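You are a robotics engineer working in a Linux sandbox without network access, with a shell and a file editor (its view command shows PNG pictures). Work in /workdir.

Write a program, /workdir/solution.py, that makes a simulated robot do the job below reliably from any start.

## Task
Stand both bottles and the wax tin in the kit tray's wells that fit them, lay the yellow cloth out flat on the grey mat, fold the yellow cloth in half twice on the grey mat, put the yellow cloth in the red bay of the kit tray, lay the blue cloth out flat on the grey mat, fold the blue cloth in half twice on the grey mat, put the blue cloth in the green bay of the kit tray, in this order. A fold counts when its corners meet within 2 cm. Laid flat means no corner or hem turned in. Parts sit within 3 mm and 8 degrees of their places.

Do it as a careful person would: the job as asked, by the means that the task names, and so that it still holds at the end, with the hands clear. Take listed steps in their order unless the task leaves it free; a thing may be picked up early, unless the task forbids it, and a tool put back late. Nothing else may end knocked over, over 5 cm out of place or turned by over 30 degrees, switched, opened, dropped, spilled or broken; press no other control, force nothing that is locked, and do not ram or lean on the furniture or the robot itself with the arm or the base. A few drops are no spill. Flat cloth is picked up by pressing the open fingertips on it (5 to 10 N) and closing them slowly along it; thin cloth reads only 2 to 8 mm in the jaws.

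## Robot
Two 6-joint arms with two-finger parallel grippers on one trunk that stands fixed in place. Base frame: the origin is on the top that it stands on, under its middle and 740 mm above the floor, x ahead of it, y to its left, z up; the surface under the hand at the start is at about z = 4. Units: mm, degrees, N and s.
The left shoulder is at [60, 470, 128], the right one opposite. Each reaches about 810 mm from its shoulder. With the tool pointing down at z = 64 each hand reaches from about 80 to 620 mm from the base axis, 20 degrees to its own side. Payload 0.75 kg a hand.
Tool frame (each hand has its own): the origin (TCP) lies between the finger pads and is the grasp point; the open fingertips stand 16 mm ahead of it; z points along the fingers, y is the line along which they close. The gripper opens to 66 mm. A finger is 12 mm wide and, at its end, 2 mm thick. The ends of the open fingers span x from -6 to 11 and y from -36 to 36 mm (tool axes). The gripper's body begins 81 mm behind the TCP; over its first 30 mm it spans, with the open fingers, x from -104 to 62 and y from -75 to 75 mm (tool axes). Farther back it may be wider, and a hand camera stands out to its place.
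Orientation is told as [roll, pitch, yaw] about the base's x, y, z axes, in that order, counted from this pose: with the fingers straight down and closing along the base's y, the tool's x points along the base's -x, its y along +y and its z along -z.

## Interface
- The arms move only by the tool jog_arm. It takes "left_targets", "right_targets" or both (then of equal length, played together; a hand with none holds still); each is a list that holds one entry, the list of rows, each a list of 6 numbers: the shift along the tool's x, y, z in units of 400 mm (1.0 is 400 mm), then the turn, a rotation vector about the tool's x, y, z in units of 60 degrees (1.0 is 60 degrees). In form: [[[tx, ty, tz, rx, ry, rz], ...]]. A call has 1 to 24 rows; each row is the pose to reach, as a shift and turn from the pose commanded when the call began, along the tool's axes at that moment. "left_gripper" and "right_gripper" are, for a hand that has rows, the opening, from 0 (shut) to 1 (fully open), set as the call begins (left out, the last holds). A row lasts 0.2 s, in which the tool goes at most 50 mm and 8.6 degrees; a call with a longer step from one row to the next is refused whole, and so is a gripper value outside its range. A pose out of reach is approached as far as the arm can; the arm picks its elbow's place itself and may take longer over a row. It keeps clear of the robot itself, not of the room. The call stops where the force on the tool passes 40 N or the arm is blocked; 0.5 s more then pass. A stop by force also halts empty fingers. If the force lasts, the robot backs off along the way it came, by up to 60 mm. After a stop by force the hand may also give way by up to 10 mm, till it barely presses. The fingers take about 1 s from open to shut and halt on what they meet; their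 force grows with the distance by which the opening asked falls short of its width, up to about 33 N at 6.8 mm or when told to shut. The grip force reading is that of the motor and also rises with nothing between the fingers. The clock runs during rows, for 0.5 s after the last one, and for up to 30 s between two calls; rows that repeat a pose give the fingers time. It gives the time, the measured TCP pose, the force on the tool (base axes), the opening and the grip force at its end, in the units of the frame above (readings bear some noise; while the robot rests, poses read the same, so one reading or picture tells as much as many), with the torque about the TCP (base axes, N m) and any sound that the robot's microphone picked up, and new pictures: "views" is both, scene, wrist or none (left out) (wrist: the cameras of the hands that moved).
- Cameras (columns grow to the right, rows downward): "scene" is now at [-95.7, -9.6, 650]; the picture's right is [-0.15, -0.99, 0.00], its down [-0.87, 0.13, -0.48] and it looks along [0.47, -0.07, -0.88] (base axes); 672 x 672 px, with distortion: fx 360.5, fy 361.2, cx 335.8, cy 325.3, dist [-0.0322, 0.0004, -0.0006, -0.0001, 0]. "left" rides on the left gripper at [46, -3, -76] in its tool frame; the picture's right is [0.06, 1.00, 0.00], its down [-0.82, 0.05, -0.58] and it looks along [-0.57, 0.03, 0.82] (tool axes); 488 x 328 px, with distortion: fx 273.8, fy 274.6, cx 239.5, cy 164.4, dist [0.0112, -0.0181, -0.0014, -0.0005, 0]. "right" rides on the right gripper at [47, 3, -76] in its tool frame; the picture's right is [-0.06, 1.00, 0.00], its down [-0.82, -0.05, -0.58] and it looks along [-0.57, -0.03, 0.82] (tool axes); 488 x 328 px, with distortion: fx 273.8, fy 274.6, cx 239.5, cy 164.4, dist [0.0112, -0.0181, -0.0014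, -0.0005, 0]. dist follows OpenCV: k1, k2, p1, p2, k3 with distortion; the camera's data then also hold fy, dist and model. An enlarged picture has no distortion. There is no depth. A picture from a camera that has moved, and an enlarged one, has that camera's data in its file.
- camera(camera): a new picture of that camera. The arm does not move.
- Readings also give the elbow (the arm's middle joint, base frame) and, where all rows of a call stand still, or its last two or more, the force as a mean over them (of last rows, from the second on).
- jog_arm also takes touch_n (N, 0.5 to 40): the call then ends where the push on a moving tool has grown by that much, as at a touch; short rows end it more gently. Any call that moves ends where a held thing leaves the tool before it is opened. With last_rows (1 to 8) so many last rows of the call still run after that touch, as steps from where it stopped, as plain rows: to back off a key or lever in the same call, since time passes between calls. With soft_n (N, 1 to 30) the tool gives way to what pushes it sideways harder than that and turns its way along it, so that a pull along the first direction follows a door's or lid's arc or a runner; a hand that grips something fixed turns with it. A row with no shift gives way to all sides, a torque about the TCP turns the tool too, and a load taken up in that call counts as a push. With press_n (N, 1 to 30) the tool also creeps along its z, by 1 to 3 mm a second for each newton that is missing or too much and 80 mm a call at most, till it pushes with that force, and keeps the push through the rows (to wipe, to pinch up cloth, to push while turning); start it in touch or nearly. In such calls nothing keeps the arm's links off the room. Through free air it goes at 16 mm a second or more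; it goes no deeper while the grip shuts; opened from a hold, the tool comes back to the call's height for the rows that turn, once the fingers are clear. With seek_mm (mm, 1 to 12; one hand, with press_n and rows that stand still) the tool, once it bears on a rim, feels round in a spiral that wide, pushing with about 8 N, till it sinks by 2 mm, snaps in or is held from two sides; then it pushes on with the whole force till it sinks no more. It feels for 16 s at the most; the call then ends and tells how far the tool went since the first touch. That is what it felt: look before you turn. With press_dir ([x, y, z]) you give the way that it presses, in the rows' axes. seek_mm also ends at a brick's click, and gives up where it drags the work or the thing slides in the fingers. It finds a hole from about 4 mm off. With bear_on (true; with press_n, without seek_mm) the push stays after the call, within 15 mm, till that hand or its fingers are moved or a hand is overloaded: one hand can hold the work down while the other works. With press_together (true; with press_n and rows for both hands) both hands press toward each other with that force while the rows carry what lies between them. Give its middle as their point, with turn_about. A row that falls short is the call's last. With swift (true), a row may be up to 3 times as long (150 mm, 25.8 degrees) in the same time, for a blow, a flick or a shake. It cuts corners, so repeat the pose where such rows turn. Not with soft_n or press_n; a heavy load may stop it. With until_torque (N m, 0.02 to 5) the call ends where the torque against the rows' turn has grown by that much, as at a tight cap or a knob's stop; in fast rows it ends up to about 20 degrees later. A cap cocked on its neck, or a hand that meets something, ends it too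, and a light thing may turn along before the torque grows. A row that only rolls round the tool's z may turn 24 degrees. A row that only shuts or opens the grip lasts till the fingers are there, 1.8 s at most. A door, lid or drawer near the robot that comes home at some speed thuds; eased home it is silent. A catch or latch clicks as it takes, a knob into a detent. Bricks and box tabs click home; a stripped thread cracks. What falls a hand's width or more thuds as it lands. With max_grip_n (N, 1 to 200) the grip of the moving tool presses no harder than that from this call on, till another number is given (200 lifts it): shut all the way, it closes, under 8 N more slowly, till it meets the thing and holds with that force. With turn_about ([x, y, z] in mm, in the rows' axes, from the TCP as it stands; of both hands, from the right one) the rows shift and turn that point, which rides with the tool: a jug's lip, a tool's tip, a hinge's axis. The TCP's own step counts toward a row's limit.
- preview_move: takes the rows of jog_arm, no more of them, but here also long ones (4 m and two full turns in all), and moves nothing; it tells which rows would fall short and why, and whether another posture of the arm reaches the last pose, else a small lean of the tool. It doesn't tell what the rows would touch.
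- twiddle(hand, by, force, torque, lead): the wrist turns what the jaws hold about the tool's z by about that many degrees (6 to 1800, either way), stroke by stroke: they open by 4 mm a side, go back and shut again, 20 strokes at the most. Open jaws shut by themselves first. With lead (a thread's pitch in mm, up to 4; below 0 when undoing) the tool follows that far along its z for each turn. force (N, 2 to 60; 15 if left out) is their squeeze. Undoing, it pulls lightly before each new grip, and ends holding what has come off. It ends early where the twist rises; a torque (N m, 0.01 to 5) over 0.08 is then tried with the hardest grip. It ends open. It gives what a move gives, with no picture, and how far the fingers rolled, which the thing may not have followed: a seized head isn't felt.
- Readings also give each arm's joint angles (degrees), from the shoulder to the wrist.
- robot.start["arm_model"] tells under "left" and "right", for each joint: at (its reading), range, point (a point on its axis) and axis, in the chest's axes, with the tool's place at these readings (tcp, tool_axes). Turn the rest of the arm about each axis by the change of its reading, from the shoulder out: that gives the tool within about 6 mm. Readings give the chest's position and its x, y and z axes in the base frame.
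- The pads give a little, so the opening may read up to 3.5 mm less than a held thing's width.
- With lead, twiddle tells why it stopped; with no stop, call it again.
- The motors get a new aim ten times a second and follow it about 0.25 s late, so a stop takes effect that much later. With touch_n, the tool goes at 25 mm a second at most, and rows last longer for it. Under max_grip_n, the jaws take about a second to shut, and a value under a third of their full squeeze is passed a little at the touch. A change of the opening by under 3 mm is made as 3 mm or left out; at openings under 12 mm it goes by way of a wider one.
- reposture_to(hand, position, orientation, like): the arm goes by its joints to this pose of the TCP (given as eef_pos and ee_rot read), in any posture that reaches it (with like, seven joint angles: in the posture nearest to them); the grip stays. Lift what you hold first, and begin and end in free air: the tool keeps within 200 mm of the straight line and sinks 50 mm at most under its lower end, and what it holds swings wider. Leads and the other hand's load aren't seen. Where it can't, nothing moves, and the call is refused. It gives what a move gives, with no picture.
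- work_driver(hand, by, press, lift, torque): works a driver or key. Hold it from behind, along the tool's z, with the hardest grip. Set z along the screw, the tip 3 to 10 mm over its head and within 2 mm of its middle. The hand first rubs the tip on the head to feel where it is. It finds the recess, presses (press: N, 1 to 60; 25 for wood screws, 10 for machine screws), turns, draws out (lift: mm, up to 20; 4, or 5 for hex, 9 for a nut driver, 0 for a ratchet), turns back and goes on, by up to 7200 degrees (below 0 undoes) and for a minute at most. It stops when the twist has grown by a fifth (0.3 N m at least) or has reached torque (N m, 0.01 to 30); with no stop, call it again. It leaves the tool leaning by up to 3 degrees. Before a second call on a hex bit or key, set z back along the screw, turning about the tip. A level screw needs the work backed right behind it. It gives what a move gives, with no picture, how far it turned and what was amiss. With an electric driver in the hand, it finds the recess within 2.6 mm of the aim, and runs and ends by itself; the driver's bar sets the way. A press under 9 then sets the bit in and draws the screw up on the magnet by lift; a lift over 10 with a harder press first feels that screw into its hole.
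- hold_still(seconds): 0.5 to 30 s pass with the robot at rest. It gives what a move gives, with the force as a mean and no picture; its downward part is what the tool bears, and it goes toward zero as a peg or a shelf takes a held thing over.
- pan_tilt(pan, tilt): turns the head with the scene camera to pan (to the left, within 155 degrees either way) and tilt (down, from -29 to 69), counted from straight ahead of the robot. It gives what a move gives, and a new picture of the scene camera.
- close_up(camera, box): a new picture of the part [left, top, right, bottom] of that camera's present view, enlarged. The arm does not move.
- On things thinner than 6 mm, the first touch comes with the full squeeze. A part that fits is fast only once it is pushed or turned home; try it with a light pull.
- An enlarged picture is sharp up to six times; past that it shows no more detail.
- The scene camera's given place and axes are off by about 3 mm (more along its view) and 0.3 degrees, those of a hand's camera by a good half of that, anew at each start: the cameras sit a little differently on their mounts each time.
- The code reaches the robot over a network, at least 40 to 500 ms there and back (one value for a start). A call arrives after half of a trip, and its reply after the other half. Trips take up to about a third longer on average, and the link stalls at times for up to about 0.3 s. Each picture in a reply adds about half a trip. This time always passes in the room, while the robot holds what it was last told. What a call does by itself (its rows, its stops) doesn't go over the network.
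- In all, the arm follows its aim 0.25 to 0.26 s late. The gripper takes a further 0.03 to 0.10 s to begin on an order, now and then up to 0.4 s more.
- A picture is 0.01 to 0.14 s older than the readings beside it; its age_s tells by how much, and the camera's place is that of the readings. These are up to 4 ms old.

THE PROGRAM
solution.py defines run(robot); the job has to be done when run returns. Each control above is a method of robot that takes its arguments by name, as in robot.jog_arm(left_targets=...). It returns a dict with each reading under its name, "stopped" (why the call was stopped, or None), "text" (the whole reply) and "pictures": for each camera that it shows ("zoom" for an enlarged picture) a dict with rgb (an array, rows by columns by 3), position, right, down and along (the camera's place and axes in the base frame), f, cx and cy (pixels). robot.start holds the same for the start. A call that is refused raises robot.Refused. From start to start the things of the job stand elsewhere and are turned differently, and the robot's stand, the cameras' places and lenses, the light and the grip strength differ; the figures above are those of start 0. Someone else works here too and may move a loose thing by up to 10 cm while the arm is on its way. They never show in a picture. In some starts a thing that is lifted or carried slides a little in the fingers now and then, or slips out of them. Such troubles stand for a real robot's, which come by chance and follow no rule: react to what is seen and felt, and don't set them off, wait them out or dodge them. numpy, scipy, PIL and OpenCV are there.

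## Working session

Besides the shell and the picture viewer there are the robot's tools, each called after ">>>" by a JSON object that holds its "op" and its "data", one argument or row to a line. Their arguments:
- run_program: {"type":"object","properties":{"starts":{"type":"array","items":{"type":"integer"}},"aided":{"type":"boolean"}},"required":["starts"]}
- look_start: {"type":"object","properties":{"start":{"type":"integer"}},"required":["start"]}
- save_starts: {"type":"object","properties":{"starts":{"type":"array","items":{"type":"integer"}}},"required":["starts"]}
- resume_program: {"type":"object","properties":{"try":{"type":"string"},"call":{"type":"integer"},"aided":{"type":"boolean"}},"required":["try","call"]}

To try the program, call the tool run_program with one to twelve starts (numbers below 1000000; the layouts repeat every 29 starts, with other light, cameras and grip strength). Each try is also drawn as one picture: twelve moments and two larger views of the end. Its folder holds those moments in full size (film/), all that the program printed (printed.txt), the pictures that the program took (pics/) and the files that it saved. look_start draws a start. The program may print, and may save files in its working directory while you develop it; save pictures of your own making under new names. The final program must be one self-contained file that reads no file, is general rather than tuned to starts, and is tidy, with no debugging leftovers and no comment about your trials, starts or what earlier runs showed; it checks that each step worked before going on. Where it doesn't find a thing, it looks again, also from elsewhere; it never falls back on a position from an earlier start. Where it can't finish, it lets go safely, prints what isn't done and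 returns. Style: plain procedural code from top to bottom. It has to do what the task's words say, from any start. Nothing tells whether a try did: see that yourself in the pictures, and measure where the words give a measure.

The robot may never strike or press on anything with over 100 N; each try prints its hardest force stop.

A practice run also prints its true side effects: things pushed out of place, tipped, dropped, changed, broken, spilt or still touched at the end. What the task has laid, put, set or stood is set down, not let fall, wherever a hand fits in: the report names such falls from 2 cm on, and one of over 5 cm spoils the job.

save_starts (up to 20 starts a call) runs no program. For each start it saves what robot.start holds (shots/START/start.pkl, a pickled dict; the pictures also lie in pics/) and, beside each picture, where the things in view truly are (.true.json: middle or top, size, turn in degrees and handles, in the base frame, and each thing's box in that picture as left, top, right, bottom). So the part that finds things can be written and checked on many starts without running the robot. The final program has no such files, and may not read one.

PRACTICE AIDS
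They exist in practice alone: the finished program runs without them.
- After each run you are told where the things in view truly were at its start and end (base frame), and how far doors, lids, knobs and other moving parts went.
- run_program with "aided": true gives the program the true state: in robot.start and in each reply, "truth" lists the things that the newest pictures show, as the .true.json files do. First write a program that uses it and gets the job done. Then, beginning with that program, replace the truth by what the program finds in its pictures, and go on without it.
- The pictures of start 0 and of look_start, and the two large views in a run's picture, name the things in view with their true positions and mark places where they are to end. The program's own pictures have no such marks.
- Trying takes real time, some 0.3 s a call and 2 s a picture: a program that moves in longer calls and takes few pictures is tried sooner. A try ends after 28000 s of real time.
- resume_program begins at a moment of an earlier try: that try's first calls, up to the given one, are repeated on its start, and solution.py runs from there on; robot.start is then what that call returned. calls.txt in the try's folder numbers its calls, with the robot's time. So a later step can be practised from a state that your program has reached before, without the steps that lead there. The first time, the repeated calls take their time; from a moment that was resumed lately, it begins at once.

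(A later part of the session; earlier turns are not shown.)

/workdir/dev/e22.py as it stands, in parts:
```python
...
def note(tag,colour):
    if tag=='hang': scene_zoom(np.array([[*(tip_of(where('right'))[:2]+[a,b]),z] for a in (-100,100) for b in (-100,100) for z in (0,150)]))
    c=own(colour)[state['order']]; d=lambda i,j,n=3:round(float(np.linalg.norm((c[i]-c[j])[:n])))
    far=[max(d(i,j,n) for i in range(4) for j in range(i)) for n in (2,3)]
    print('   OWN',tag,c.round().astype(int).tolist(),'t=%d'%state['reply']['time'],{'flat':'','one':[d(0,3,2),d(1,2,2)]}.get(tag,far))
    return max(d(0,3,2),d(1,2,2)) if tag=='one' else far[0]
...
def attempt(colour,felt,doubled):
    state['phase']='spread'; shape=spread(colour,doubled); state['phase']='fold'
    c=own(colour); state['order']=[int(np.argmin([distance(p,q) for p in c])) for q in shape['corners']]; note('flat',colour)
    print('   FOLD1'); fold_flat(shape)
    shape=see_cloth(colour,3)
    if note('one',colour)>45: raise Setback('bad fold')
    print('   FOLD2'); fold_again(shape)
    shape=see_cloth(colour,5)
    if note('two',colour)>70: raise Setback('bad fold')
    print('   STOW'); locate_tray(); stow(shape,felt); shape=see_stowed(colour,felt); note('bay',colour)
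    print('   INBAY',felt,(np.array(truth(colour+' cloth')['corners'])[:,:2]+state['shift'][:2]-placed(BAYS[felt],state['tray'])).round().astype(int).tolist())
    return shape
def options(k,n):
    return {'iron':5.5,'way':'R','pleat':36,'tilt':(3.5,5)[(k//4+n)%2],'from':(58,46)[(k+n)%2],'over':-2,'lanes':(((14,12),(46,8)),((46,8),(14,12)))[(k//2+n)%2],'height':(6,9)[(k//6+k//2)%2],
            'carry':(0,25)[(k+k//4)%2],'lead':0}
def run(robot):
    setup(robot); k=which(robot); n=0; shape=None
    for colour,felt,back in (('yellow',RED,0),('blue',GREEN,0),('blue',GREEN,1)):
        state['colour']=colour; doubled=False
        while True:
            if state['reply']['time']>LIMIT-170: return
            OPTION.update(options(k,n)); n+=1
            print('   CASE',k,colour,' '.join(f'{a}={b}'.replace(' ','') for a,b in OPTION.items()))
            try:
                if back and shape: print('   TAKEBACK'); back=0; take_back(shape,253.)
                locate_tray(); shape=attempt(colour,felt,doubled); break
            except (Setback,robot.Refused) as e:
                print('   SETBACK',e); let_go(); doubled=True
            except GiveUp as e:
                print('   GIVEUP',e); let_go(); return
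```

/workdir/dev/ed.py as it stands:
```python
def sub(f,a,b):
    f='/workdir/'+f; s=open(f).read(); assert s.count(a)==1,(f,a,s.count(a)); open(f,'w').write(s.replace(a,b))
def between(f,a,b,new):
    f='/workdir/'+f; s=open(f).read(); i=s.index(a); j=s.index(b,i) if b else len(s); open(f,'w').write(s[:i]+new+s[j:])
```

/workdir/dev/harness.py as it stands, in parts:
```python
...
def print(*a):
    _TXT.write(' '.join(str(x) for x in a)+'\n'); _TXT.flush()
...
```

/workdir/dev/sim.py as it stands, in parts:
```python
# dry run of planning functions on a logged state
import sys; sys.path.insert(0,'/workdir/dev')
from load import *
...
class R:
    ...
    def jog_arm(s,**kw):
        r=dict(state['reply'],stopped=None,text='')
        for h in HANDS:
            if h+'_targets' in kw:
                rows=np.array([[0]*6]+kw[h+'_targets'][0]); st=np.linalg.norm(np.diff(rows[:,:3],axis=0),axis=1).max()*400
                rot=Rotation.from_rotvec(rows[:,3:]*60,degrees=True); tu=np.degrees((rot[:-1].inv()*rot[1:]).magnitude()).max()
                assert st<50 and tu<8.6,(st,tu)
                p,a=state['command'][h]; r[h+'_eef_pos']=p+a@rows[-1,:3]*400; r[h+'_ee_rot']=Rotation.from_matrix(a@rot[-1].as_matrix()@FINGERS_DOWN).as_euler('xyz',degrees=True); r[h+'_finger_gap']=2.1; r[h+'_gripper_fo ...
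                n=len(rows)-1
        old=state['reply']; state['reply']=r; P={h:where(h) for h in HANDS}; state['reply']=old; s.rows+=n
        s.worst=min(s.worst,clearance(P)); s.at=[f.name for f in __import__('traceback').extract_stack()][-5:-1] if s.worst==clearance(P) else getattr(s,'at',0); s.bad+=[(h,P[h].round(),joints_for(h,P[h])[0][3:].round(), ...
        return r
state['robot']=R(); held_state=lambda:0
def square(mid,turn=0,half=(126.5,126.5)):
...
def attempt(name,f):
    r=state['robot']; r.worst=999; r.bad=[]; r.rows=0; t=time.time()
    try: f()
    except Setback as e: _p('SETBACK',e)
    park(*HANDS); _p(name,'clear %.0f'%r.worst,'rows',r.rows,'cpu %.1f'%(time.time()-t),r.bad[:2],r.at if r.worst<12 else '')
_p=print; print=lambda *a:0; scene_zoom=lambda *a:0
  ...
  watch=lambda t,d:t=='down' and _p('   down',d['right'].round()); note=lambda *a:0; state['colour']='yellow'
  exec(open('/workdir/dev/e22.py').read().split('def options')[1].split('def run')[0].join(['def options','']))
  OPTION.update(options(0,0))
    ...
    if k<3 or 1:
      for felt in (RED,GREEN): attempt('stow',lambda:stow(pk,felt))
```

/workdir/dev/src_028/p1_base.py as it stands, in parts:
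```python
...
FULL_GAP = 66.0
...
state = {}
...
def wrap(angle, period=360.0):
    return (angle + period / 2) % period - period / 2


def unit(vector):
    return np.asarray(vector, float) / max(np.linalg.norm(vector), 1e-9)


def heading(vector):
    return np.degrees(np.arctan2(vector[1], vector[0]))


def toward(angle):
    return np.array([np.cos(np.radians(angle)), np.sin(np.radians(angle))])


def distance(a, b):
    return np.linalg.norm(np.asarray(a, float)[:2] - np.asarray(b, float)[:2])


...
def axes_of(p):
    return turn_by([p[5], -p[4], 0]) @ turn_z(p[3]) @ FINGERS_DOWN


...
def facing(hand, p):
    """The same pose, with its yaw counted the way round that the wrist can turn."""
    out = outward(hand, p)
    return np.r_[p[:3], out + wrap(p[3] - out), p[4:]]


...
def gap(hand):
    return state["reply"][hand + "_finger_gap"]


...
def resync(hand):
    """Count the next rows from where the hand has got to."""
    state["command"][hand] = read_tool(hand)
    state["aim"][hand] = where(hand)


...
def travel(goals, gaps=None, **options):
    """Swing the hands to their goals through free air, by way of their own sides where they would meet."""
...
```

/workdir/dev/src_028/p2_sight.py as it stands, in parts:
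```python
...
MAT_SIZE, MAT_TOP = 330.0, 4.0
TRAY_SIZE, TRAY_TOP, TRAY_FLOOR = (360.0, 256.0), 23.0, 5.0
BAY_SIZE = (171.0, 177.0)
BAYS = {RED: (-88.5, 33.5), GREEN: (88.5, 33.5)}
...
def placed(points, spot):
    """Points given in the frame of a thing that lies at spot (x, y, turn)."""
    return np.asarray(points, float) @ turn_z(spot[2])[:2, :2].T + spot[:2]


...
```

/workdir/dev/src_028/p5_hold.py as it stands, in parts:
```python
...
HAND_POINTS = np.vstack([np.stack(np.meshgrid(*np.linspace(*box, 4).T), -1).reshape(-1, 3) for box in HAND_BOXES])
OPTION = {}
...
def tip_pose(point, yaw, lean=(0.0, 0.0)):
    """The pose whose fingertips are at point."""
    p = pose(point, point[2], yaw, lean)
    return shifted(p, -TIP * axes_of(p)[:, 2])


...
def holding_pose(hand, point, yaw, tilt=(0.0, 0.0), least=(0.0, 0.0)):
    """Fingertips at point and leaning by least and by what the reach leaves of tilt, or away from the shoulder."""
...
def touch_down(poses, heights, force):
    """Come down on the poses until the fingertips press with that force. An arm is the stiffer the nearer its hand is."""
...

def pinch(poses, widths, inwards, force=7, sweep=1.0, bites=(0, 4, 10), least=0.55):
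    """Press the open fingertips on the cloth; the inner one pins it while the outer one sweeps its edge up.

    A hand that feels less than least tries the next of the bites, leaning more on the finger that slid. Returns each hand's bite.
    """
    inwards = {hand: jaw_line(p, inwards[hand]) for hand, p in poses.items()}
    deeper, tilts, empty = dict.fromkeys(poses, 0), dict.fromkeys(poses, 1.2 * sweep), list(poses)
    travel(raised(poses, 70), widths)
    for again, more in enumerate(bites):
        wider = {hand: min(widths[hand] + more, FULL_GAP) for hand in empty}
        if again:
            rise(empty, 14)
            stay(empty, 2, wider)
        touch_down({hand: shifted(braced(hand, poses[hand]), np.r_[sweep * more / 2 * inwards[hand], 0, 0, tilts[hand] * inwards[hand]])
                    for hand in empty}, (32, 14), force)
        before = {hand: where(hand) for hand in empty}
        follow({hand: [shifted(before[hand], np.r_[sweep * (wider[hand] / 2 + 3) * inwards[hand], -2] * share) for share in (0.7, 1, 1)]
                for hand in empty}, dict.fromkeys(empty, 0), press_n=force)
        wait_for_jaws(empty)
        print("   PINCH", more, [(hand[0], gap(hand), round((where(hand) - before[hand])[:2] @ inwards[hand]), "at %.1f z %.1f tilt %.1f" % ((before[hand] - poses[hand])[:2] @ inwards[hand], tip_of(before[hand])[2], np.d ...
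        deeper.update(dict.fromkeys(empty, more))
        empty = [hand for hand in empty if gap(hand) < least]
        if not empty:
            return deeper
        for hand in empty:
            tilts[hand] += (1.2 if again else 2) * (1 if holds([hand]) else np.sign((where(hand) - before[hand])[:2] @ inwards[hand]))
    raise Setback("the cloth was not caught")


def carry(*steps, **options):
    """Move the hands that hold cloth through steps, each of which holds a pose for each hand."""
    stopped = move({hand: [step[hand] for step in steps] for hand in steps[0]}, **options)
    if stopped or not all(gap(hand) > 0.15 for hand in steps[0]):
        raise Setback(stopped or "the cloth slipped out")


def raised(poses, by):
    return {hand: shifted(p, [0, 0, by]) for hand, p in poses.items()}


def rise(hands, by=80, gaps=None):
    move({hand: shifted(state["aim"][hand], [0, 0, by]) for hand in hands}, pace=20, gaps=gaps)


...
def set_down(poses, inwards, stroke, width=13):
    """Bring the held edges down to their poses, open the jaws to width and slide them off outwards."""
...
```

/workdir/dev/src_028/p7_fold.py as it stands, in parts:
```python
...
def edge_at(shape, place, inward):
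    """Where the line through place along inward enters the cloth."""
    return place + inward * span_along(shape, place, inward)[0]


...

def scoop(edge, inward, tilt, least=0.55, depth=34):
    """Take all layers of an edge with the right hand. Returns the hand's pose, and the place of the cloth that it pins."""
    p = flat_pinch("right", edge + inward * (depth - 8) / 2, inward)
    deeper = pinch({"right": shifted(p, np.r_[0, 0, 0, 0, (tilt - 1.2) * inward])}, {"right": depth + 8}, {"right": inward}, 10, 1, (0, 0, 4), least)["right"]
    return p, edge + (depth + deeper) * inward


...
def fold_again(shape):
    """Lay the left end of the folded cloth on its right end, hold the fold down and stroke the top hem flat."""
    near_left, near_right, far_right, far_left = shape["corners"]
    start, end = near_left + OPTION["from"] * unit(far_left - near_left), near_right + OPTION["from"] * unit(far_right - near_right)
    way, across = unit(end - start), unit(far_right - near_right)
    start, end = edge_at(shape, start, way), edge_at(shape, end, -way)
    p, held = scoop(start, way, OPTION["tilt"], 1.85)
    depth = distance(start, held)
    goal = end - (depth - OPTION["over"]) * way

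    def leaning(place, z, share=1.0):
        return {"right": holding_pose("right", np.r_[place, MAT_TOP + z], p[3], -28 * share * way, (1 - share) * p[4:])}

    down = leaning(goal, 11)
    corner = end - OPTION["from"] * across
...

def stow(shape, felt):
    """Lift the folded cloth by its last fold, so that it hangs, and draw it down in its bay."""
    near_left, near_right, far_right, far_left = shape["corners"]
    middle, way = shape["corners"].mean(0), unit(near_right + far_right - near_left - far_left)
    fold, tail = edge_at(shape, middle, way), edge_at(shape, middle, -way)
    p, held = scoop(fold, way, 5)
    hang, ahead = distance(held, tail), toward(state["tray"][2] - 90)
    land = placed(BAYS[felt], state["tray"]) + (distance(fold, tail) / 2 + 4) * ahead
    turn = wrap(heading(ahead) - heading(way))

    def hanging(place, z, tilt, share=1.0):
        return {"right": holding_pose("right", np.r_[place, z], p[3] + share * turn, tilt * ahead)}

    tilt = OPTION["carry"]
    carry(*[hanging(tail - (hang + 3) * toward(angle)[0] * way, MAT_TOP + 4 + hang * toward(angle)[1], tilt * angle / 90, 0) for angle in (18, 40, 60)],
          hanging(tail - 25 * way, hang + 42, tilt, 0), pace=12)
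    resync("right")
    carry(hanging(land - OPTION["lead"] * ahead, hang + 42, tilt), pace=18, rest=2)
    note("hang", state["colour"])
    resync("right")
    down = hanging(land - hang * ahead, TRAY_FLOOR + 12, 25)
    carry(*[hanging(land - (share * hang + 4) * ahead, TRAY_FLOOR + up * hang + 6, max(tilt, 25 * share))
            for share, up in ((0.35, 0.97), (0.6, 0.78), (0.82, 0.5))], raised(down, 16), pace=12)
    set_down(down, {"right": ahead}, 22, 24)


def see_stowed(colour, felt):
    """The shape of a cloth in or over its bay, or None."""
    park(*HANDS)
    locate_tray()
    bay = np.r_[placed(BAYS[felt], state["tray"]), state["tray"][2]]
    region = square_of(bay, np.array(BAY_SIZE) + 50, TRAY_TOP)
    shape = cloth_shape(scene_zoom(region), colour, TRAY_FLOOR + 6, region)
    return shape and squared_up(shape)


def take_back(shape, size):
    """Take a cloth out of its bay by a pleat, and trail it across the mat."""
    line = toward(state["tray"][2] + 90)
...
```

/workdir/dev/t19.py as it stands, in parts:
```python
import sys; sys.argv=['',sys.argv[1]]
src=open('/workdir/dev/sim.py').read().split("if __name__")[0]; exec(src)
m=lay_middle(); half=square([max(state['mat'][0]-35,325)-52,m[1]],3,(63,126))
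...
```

View /workdir/view/a.png

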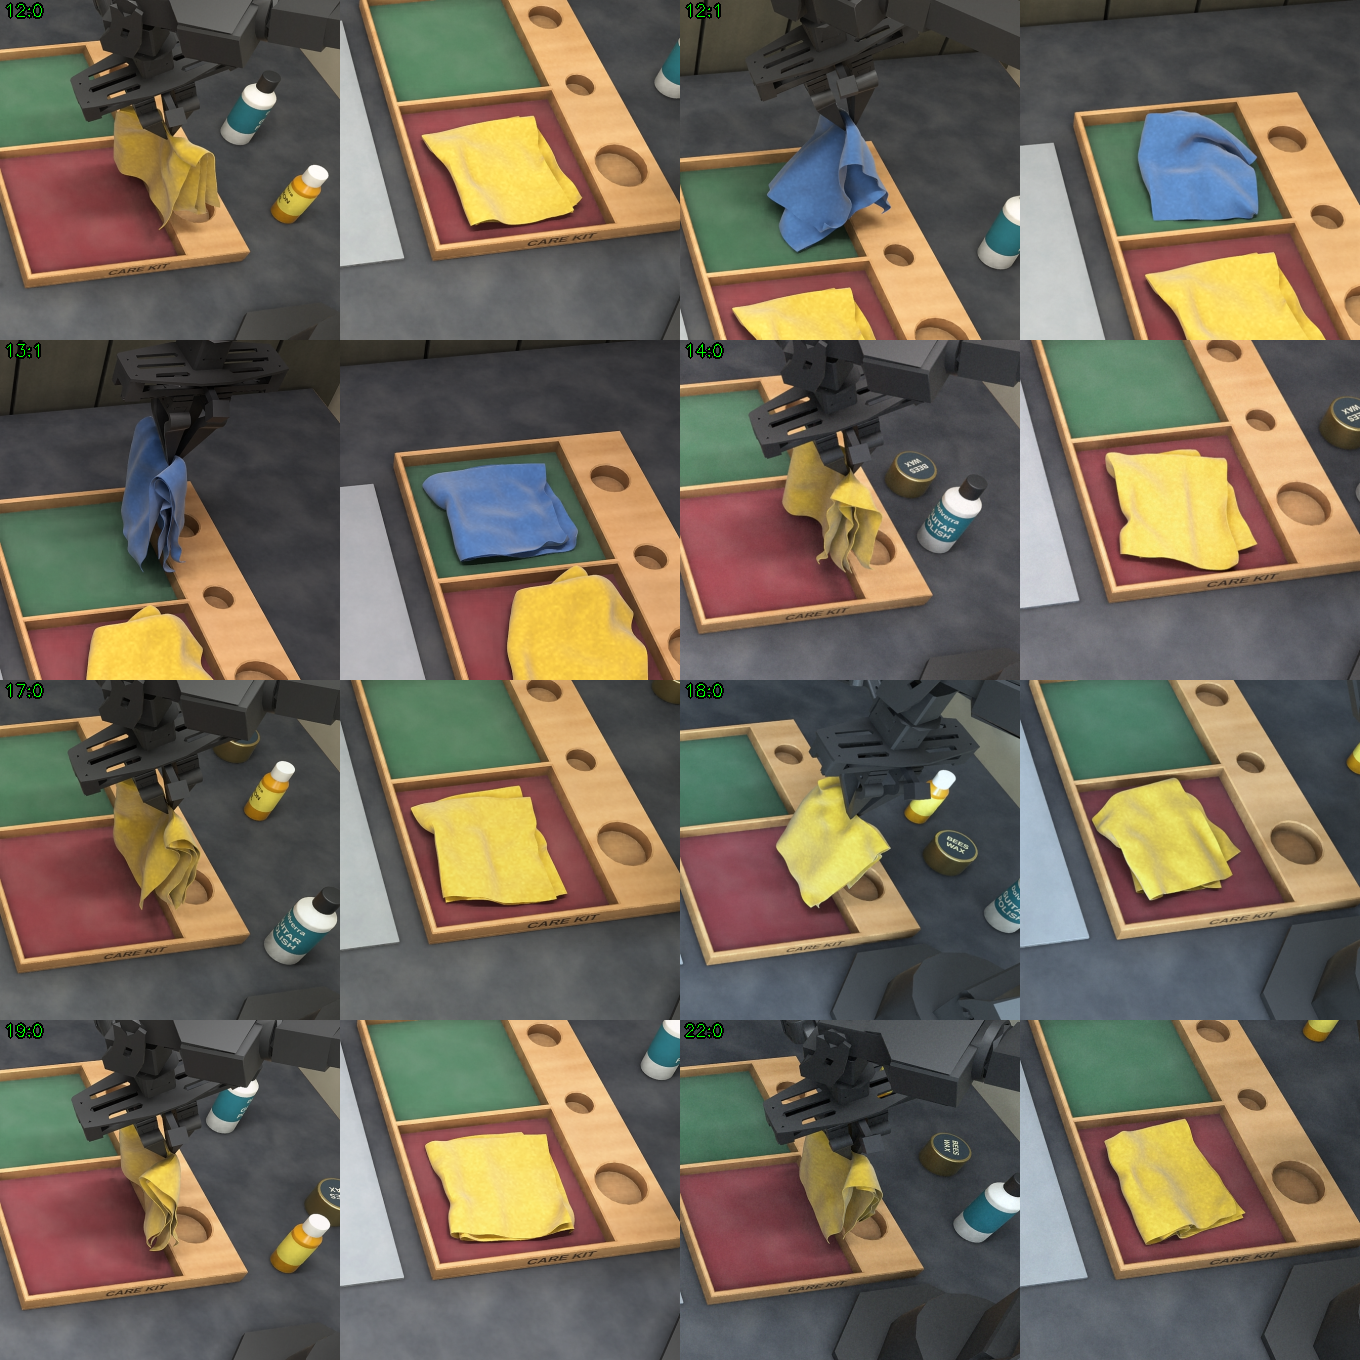

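```bash
cd /workdir; sed -n 125,145p src/p2_sight.py; grep -n "^ITEMS" -A6 src/p3_items.py; cat > /tmp/e.py <<'E'
import sys; sys.path.insert(0,'/workdir/dev')
from ed import sub, between
between('src/p7_fold.py','def stow(','def see_stowed','''def stow(shape, felt):
    """Lift the folded cloth by its last fold and draw it into its bay over the far rim, which sweeps its layers straight."""
    near_left, near_right, far_right, far_left = shape["corners"]
    way, across = unit(near_right + far_right - near_left - far_left), unit(far_left + far_right - near_left - near_right)
    aside = OPTION["aside"]
    line = shape["corners"].mean(0) - aside * across
    fold, tail = edge_at(shape, line, way), edge_at(shape, line, -way)
    p, held = scoop(fold, way, 5, 1.85, 5, OPTION["bite"])
    hang, ahead = distance(held, tail), toward(state["tray"][2])
    drop, turn = np.hypot(hang, 62 - aside), wrap(heading(ahead) - heading(way))
    middle = placed(np.add(BAYS[felt], [0, -aside]), state["tray"])
    rim, end = middle + (BAY_SIZE[0] / 2 + 4) * ahead, middle + (distance(fold, tail) / 2 + 2 - hang) * ahead

    def hanging(place, z, share=1.0, tilt=25):
        return {"right": holding_pose("right", np.r_[place, z], p[3] + share * turn, tilt * toward(heading(way) + share * turn))}

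    carry(*[hanging(tail - (hang + 3) * toward(angle)[0] * way, MAT_TOP + 4 + hang * toward(angle)[1], 0, angle / 3.6) for angle in (18, 40, 60)],
          hanging(tail - 25 * way, drop + 40, 0), pace=12)
    resync("right")
    carry(hanging((tail + rim) / 2, drop + 42, 0.5), hanging(rim + 32 * ahead, drop + 42), pace=18)
    resync("right")
    carry(hanging(rim + 26 * ahead, drop + 14), pace=12, rest=1)
    note("hang", state["colour"])
    down = hanging(end, TRAY_FLOOR + 12)
    carry(hanging(rim - 12 * ahead, drop + 4), hanging(rim - 0.55 * hang * ahead, 0.7 * drop), hanging(end + 24 * ahead, 40), raised(down, 14), pace=12)
    set_down(down, {"right": ahead}, distance(fold, held) - 12, 24)
    return end + (hang - 10) * ahead + (52 - aside) * toward(heading(ahead) - 90)


def pat(place):
    """Press the tips of the open corner down on one another."""
    poses = {"right": facing("right", tip_pose(np.r_[place, TRAY_FLOOR + 6], state["tray"][2] + 90, 24 * toward(state["tray"][2] - 80)))}
    travel(raised(poses, 60), {"right": 0})
    touch_down(poses, (30, 12), 3)
    rise(poses, 70)


''')
sub('src/p7_fold.py','def scoop(edge, inward, tilt, least=0.55, depth=34):','def scoop(edge, inward, tilt, least, most, depth):')
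sub('src/p7_fold.py','10, 1, (0, 0, 4), least)','10, 1, (0, 6, 12), least, most)')
sub('src/p7_fold.py','scoop(start, way, OPTION["tilt"], 1.85)','scoop(start, way, OPTION["tilt"], 1.85, 7, 34)')
sub('src/p5_hold.py','bites=(0, 4, 10), least=0.55):','bites=(0, 4, 10), least=0.55, most=FULL_GAP):')
sub('src/p5_hold.py','''    A hand that feels less than least tries the next of the bites, leaning more on the finger that slid. Returns each hand's bite.''',
'''    A hand whose jaws end wider than most, or narrower than least, tries the next of the bites. Returns each hand's bite.''')
sub('src/p5_hold.py','''        wider = {hand: min(widths[hand] + more, FULL_GAP) for hand in empty}
''','''        more = min(more, FULL_GAP - max(widths.values()))
        wider = {hand: widths[hand] + more for hand in empty}
''')
sub('src/p5_hold.py','if gap(hand) < least]','if not least <= gap(hand) <= most]')
sub('src/p5_hold.py','''        for hand in empty:
            tilts[hand] +=''','''        for hand in (hand for hand in empty if gap(hand) < least):
            tilts[hand] +=''')
between('dev/e22.py',"    return {'iron'","def run(","""    return {'iron':5.5,'way':'R','pleat':36,'tilt':(3.5,5)[(k//4+n)%2],'from':(58,48)[(k//2+n)%2],'over':-6,'lanes':(((14,12),(46,8)),((14,12),))[(k//3+n)%2],'height':6,
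            'bite':(36,46,54)[(k+n)%3],'aside':(0,20)[(k//3+n)%2]}
""")
sub('dev/e22.py',"stow(shape,felt); shape=see_stowed(colour,felt); note('bay',colour)","corner=stow(shape,felt); shape=see_stowed(colour,felt); note('bay',colour); print('   PAT',corner.round()); pat(corner); see_stowed(colour,felt); note('pat',colour)")
sub('dev/sim.py',"attempt('stow',lambda:stow(pk,felt))","attempt('stow',lambda:pat(stow(pk,felt)))")
sub('dev/sim.py',"        return r\n","""        pts=HAND_POINTS@axes_of(P['right']).T+P['right'][:3]
        for w,rad,top in BOT:
            q=placed(w,state['tray']); s.bot=min(s.bot,np.hypot(np.maximum(np.linalg.norm(pts[:,:2]-q,axis=1)-rad,0),np.maximum(pts[:,2]-top,0)).min())
        return r
""")
sub('dev/sim.py',"r.worst=999;","r.worst=r.bot=999;")
sub('dev/sim.py',"'clear %.0f'%r.worst,","'clear %.0f bottles %.0f'%(r.worst,r.bot),")
E
python3 /tmp/e.py
```

```text
def opened(mask, size):
    disc = cv2.getStructuringElement(cv2.MORPH_ELLIPSE, (size, size))
    return cv2.morphologyEx(mask.astype(np.uint8), cv2.MORPH_OPEN, disc) > 0


# ---------------------------------------------------------------- the mat and the tray as landmarks

MAT_SIZE, MAT_TOP = 330.0, 4.0
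TRAY_SIZE, TRAY_TOP, TRAY_FLOOR = (360.0, 256.0), 23.0, 5.0
BAY_SIZE = (171.0, 177.0)
BAYS = {RED: (-88.5, 33.5), GREEN: (88.5, 33.5)}
EDGE_CONTRAST = {GREY: (0.33, 0.33, 0.33), WOOD: (1, 0, -1), RED: (0, 1, -0.6), GREEN: (1, -0.8, 0)}


def box_edges(middle, size, top, foot, material, hollow=False):
    """Points round a box or a recess. Each is x, y, the way out of the solid, top, foot and material."""
    corners = np.array([[1, 1], [-1, 1], [-1, -1], [1, -1], [1, 1]]) * np.array(size) / 2 + middle
    points = []
    for a, b in zip(corners[:-1], corners[1:]):
        along, margin = unit(b - a), 18 if hollow else 8
9:ITEMS = {
10-    "white polish bottle": {
11-        "radius": 19.0, "height": 110.0, "grip": 60.0, "well": (110, -89), "band": (48, TEAL),
12-        "rings": [(25.5, 19, (0, 1), PLAIN, TEAL), (70.5, 19, (0, 1), TEAL, PLAIN), (91, 10.2, (-1, 1), PLAIN, BLACK)]},
13-    "lemon oil bottle": {
14-        "radius": 14.5, "height": 85.0, "grip": 48.0, "well": (0, -89), "band": (36, LEMON),
15-        "rings": [(18, 14.5, (0, 1), ORANGE, LEMON), (54.5, 14.5, (0, 1), LEMON, ORANGE), (70.5, 10.5, (-1, 1), ORANGE, PLAIN)]},
```

```bash
cd /workdir; ls src dev; wc -l src/*.py; cat dev/sim.py
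```

```text
dev:
a.py
bl.py
build.sh
cal.pkl
check.py
common.py
e1.py
e10.py
e11.py
e12.py
e13.py
e14.py
e15.py
e16.py
e17.py
e18.py
e19.py
e2.py
e20.py
e21.py
e22.py
e3.py
e4.py
e5.py
e6.py
e7.py
e8.py
e9.py
ears.py
ed.py
edge.py
f.py
f1.py
f1b.py
f1c.py
f1d.py
f2.py
fe.py
fr.py
fs.py
g.sh
geo.py
gl.py
hang.py
harness.py
it.py
keys.py
kin0.py
lays.py
lib0.py
load.py
log1.py
m.py
mont.py
pairs.py
pairs2.py
pin.py
plot.py
pr.py
q.py
replay.py
resume.py
rs.py
s.py
s2.py
seq.sh
seq2.py
sh.py
shapes.pkl
sim.py
sp.py
sp2.py
sq.py
src_013
src_018
src_020
src_021
src_022
src_023
src_023b
src_024
src_025
src_026
src_027
src_028
st.py
sum.py
t1.py
t10.py
t11.py
t12.py
t13.py
t14.py
t15.py
t16.py
t17.py
t18.py
t19.py
t2.py
t3.py
t4.py
t5.py
t6.py
t7.py
t8.py
t9.py
tips.py
tr.py
tr12.py
tr12b.py
tr2.py
v1.py
v12.py
v12b.py
v12c.py
v2.py
v3.py
w.py
wr.py
z.py
zz.py

src:
p1_base.py
p2_sight.py
p3_items.py
p4_cloth.py
p5_hold.py
p6_spread.py
p7_fold.py
  331 src/p1_base.py
  338 src/p2_sight.py
  327 src/p3_items.py
  116 src/p4_cloth.py
  241 src/p5_hold.py
  219 src/p6_spread.py
  159 src/p7_fold.py
 1731 total
# dry run of planning functions on a logged state
import sys; sys.path.insert(0,'/workdir/dev')
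from load import *
exec(open('/workdir/solution.py').read().split('# ======== dev harness')[0])
L=log(runs(20)[int(sys.argv[1])]); i=[i for i,d in enumerate(L) if 'do_cloth' in d['stack']][0]
state.update(pickle.loads(L[i-1]['state'])); state['reply']=[d for d in L[:i] if d['what']=='jog_arm'][-1]
import time
class R:
    rows=0
    def jog_arm(s,**kw):
        r=dict(state['reply'],stopped=None,text='')
        for h in HANDS:
            if h+'_targets' in kw:
                rows=np.array([[0]*6]+kw[h+'_targets'][0]); st=np.linalg.norm(np.diff(rows[:,:3],axis=0),axis=1).max()*400
                rot=Rotation.from_rotvec(rows[:,3:]*60,degrees=True); tu=np.degrees((rot[:-1].inv()*rot[1:]).magnitude()).max()
                assert st<50 and tu<8.6,(st,tu)
                p,a=state['command'][h]; r[h+'_eef_pos']=p+a@rows[-1,:3]*400; r[h+'_ee_rot']=Rotation.from_matrix(a@rot[-1].as_matrix()@FINGERS_DOWN).as_euler('xyz',degrees=True); r[h+'_finger_gap']=2.1; r[h+'_gripper_force']=30; r[h+'_joint angles']=np.insert(inverse(h,r[h+'_eef_pos'],a@rot[-1].as_matrix())[0],2,0)
                n=len(rows)-1
        old=state['reply']; state['reply']=r; P={h:where(h) for h in HANDS}; state['reply']=old; s.rows+=n
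        s.worst=min(s.worst,clearance(P)); s.at=[f.name for f in __import__('traceback').extract_stack()][-5:-1] if s.worst==clearance(P) else getattr(s,'at',0); s.bad+=[(h,P[h].round(),joints_for(h,P[h])[0][3:].round(),round(joints_for(h,P[h])[1])) for h in HANDS if not reachable(h,P[h],0)]
        pts=HAND_POINTS@axes_of(P['right']).T+P['right'][:3]
        for w,rad,top in BOT:
            q=placed(w,state['tray']); s.bot=min(s.bot,np.hypot(np.maximum(np.linalg.norm(pts[:,:2]-q,axis=1)-rad,0),np.maximum(pts[:,2]-top,0)).min())
        return r
state['robot']=R(); held_state=lambda:0
def square(mid,turn=0,half=(126.5,126.5)):
    c=placed(np.array([[-1,1],[-1,-1],[1,-1],[1,1]])*half,np.r_[mid,turn]); o=np.vstack([np.linspace(a,b,int(distance(a,b)),endpoint=False) for a,b in zip(c,np.roll(c,-1,0))])
    return squared_up({'outline':o,'middle':np.array(mid,float),'area':253.**2})
def attempt(name,f):
    r=state['robot']; r.worst=r.bot=999; r.bad=[]; r.rows=0; t=time.time()
    try: f()
    except Setback as e: _p('SETBACK',e)
    park(*HANDS); _p(name,'clear %.0f bottles %.0f'%(r.worst,r.bot),'rows',r.rows,'cpu %.1f'%(time.time()-t),r.bad[:2],r.at if r.worst<12 else '')
_p=print; print=lambda *a:0; scene_zoom=lambda *a:0
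if __name__=='__main__':
  for h in HANDS: resync(h)
  _p([(read_joints(h).round(),state['reply'][h+'_joint angles']) for h in HANDS])
  m=lay_middle(); sh=square(m,5); T=corner_tips(sh); _p(state['mat'])
  watch=lambda t,d:t=='down' and _p('   down',d['right'].round()); note=lambda *a:0; state['colour']='yellow'
  exec(open('/workdir/dev/e22.py').read().split('def options')[1].split('def run')[0].join(['def options','']))
  OPTION.update(options(0,0))
  attempt('fold1',lambda:fold_flat(square(m,5)))
  x=max(state['mat'][0]-148,215)+63; y=max(state['mat'][1]-20,-70)
  hd=hold_down
  def hold_down(*a): hd(*a); _p('   left',where('left').round())
  for k in (0,3,2):
    OPTION.update(options(k,0))
    attempt('fold2',lambda:fold_again(square([x,y],2,(63,126))))
    pk=square([x,y-63],2,(63,63))
    if k<3 or 1:
      for felt in (RED,GREEN): attempt('stow',lambda:pat(stow(pk,felt)))
```

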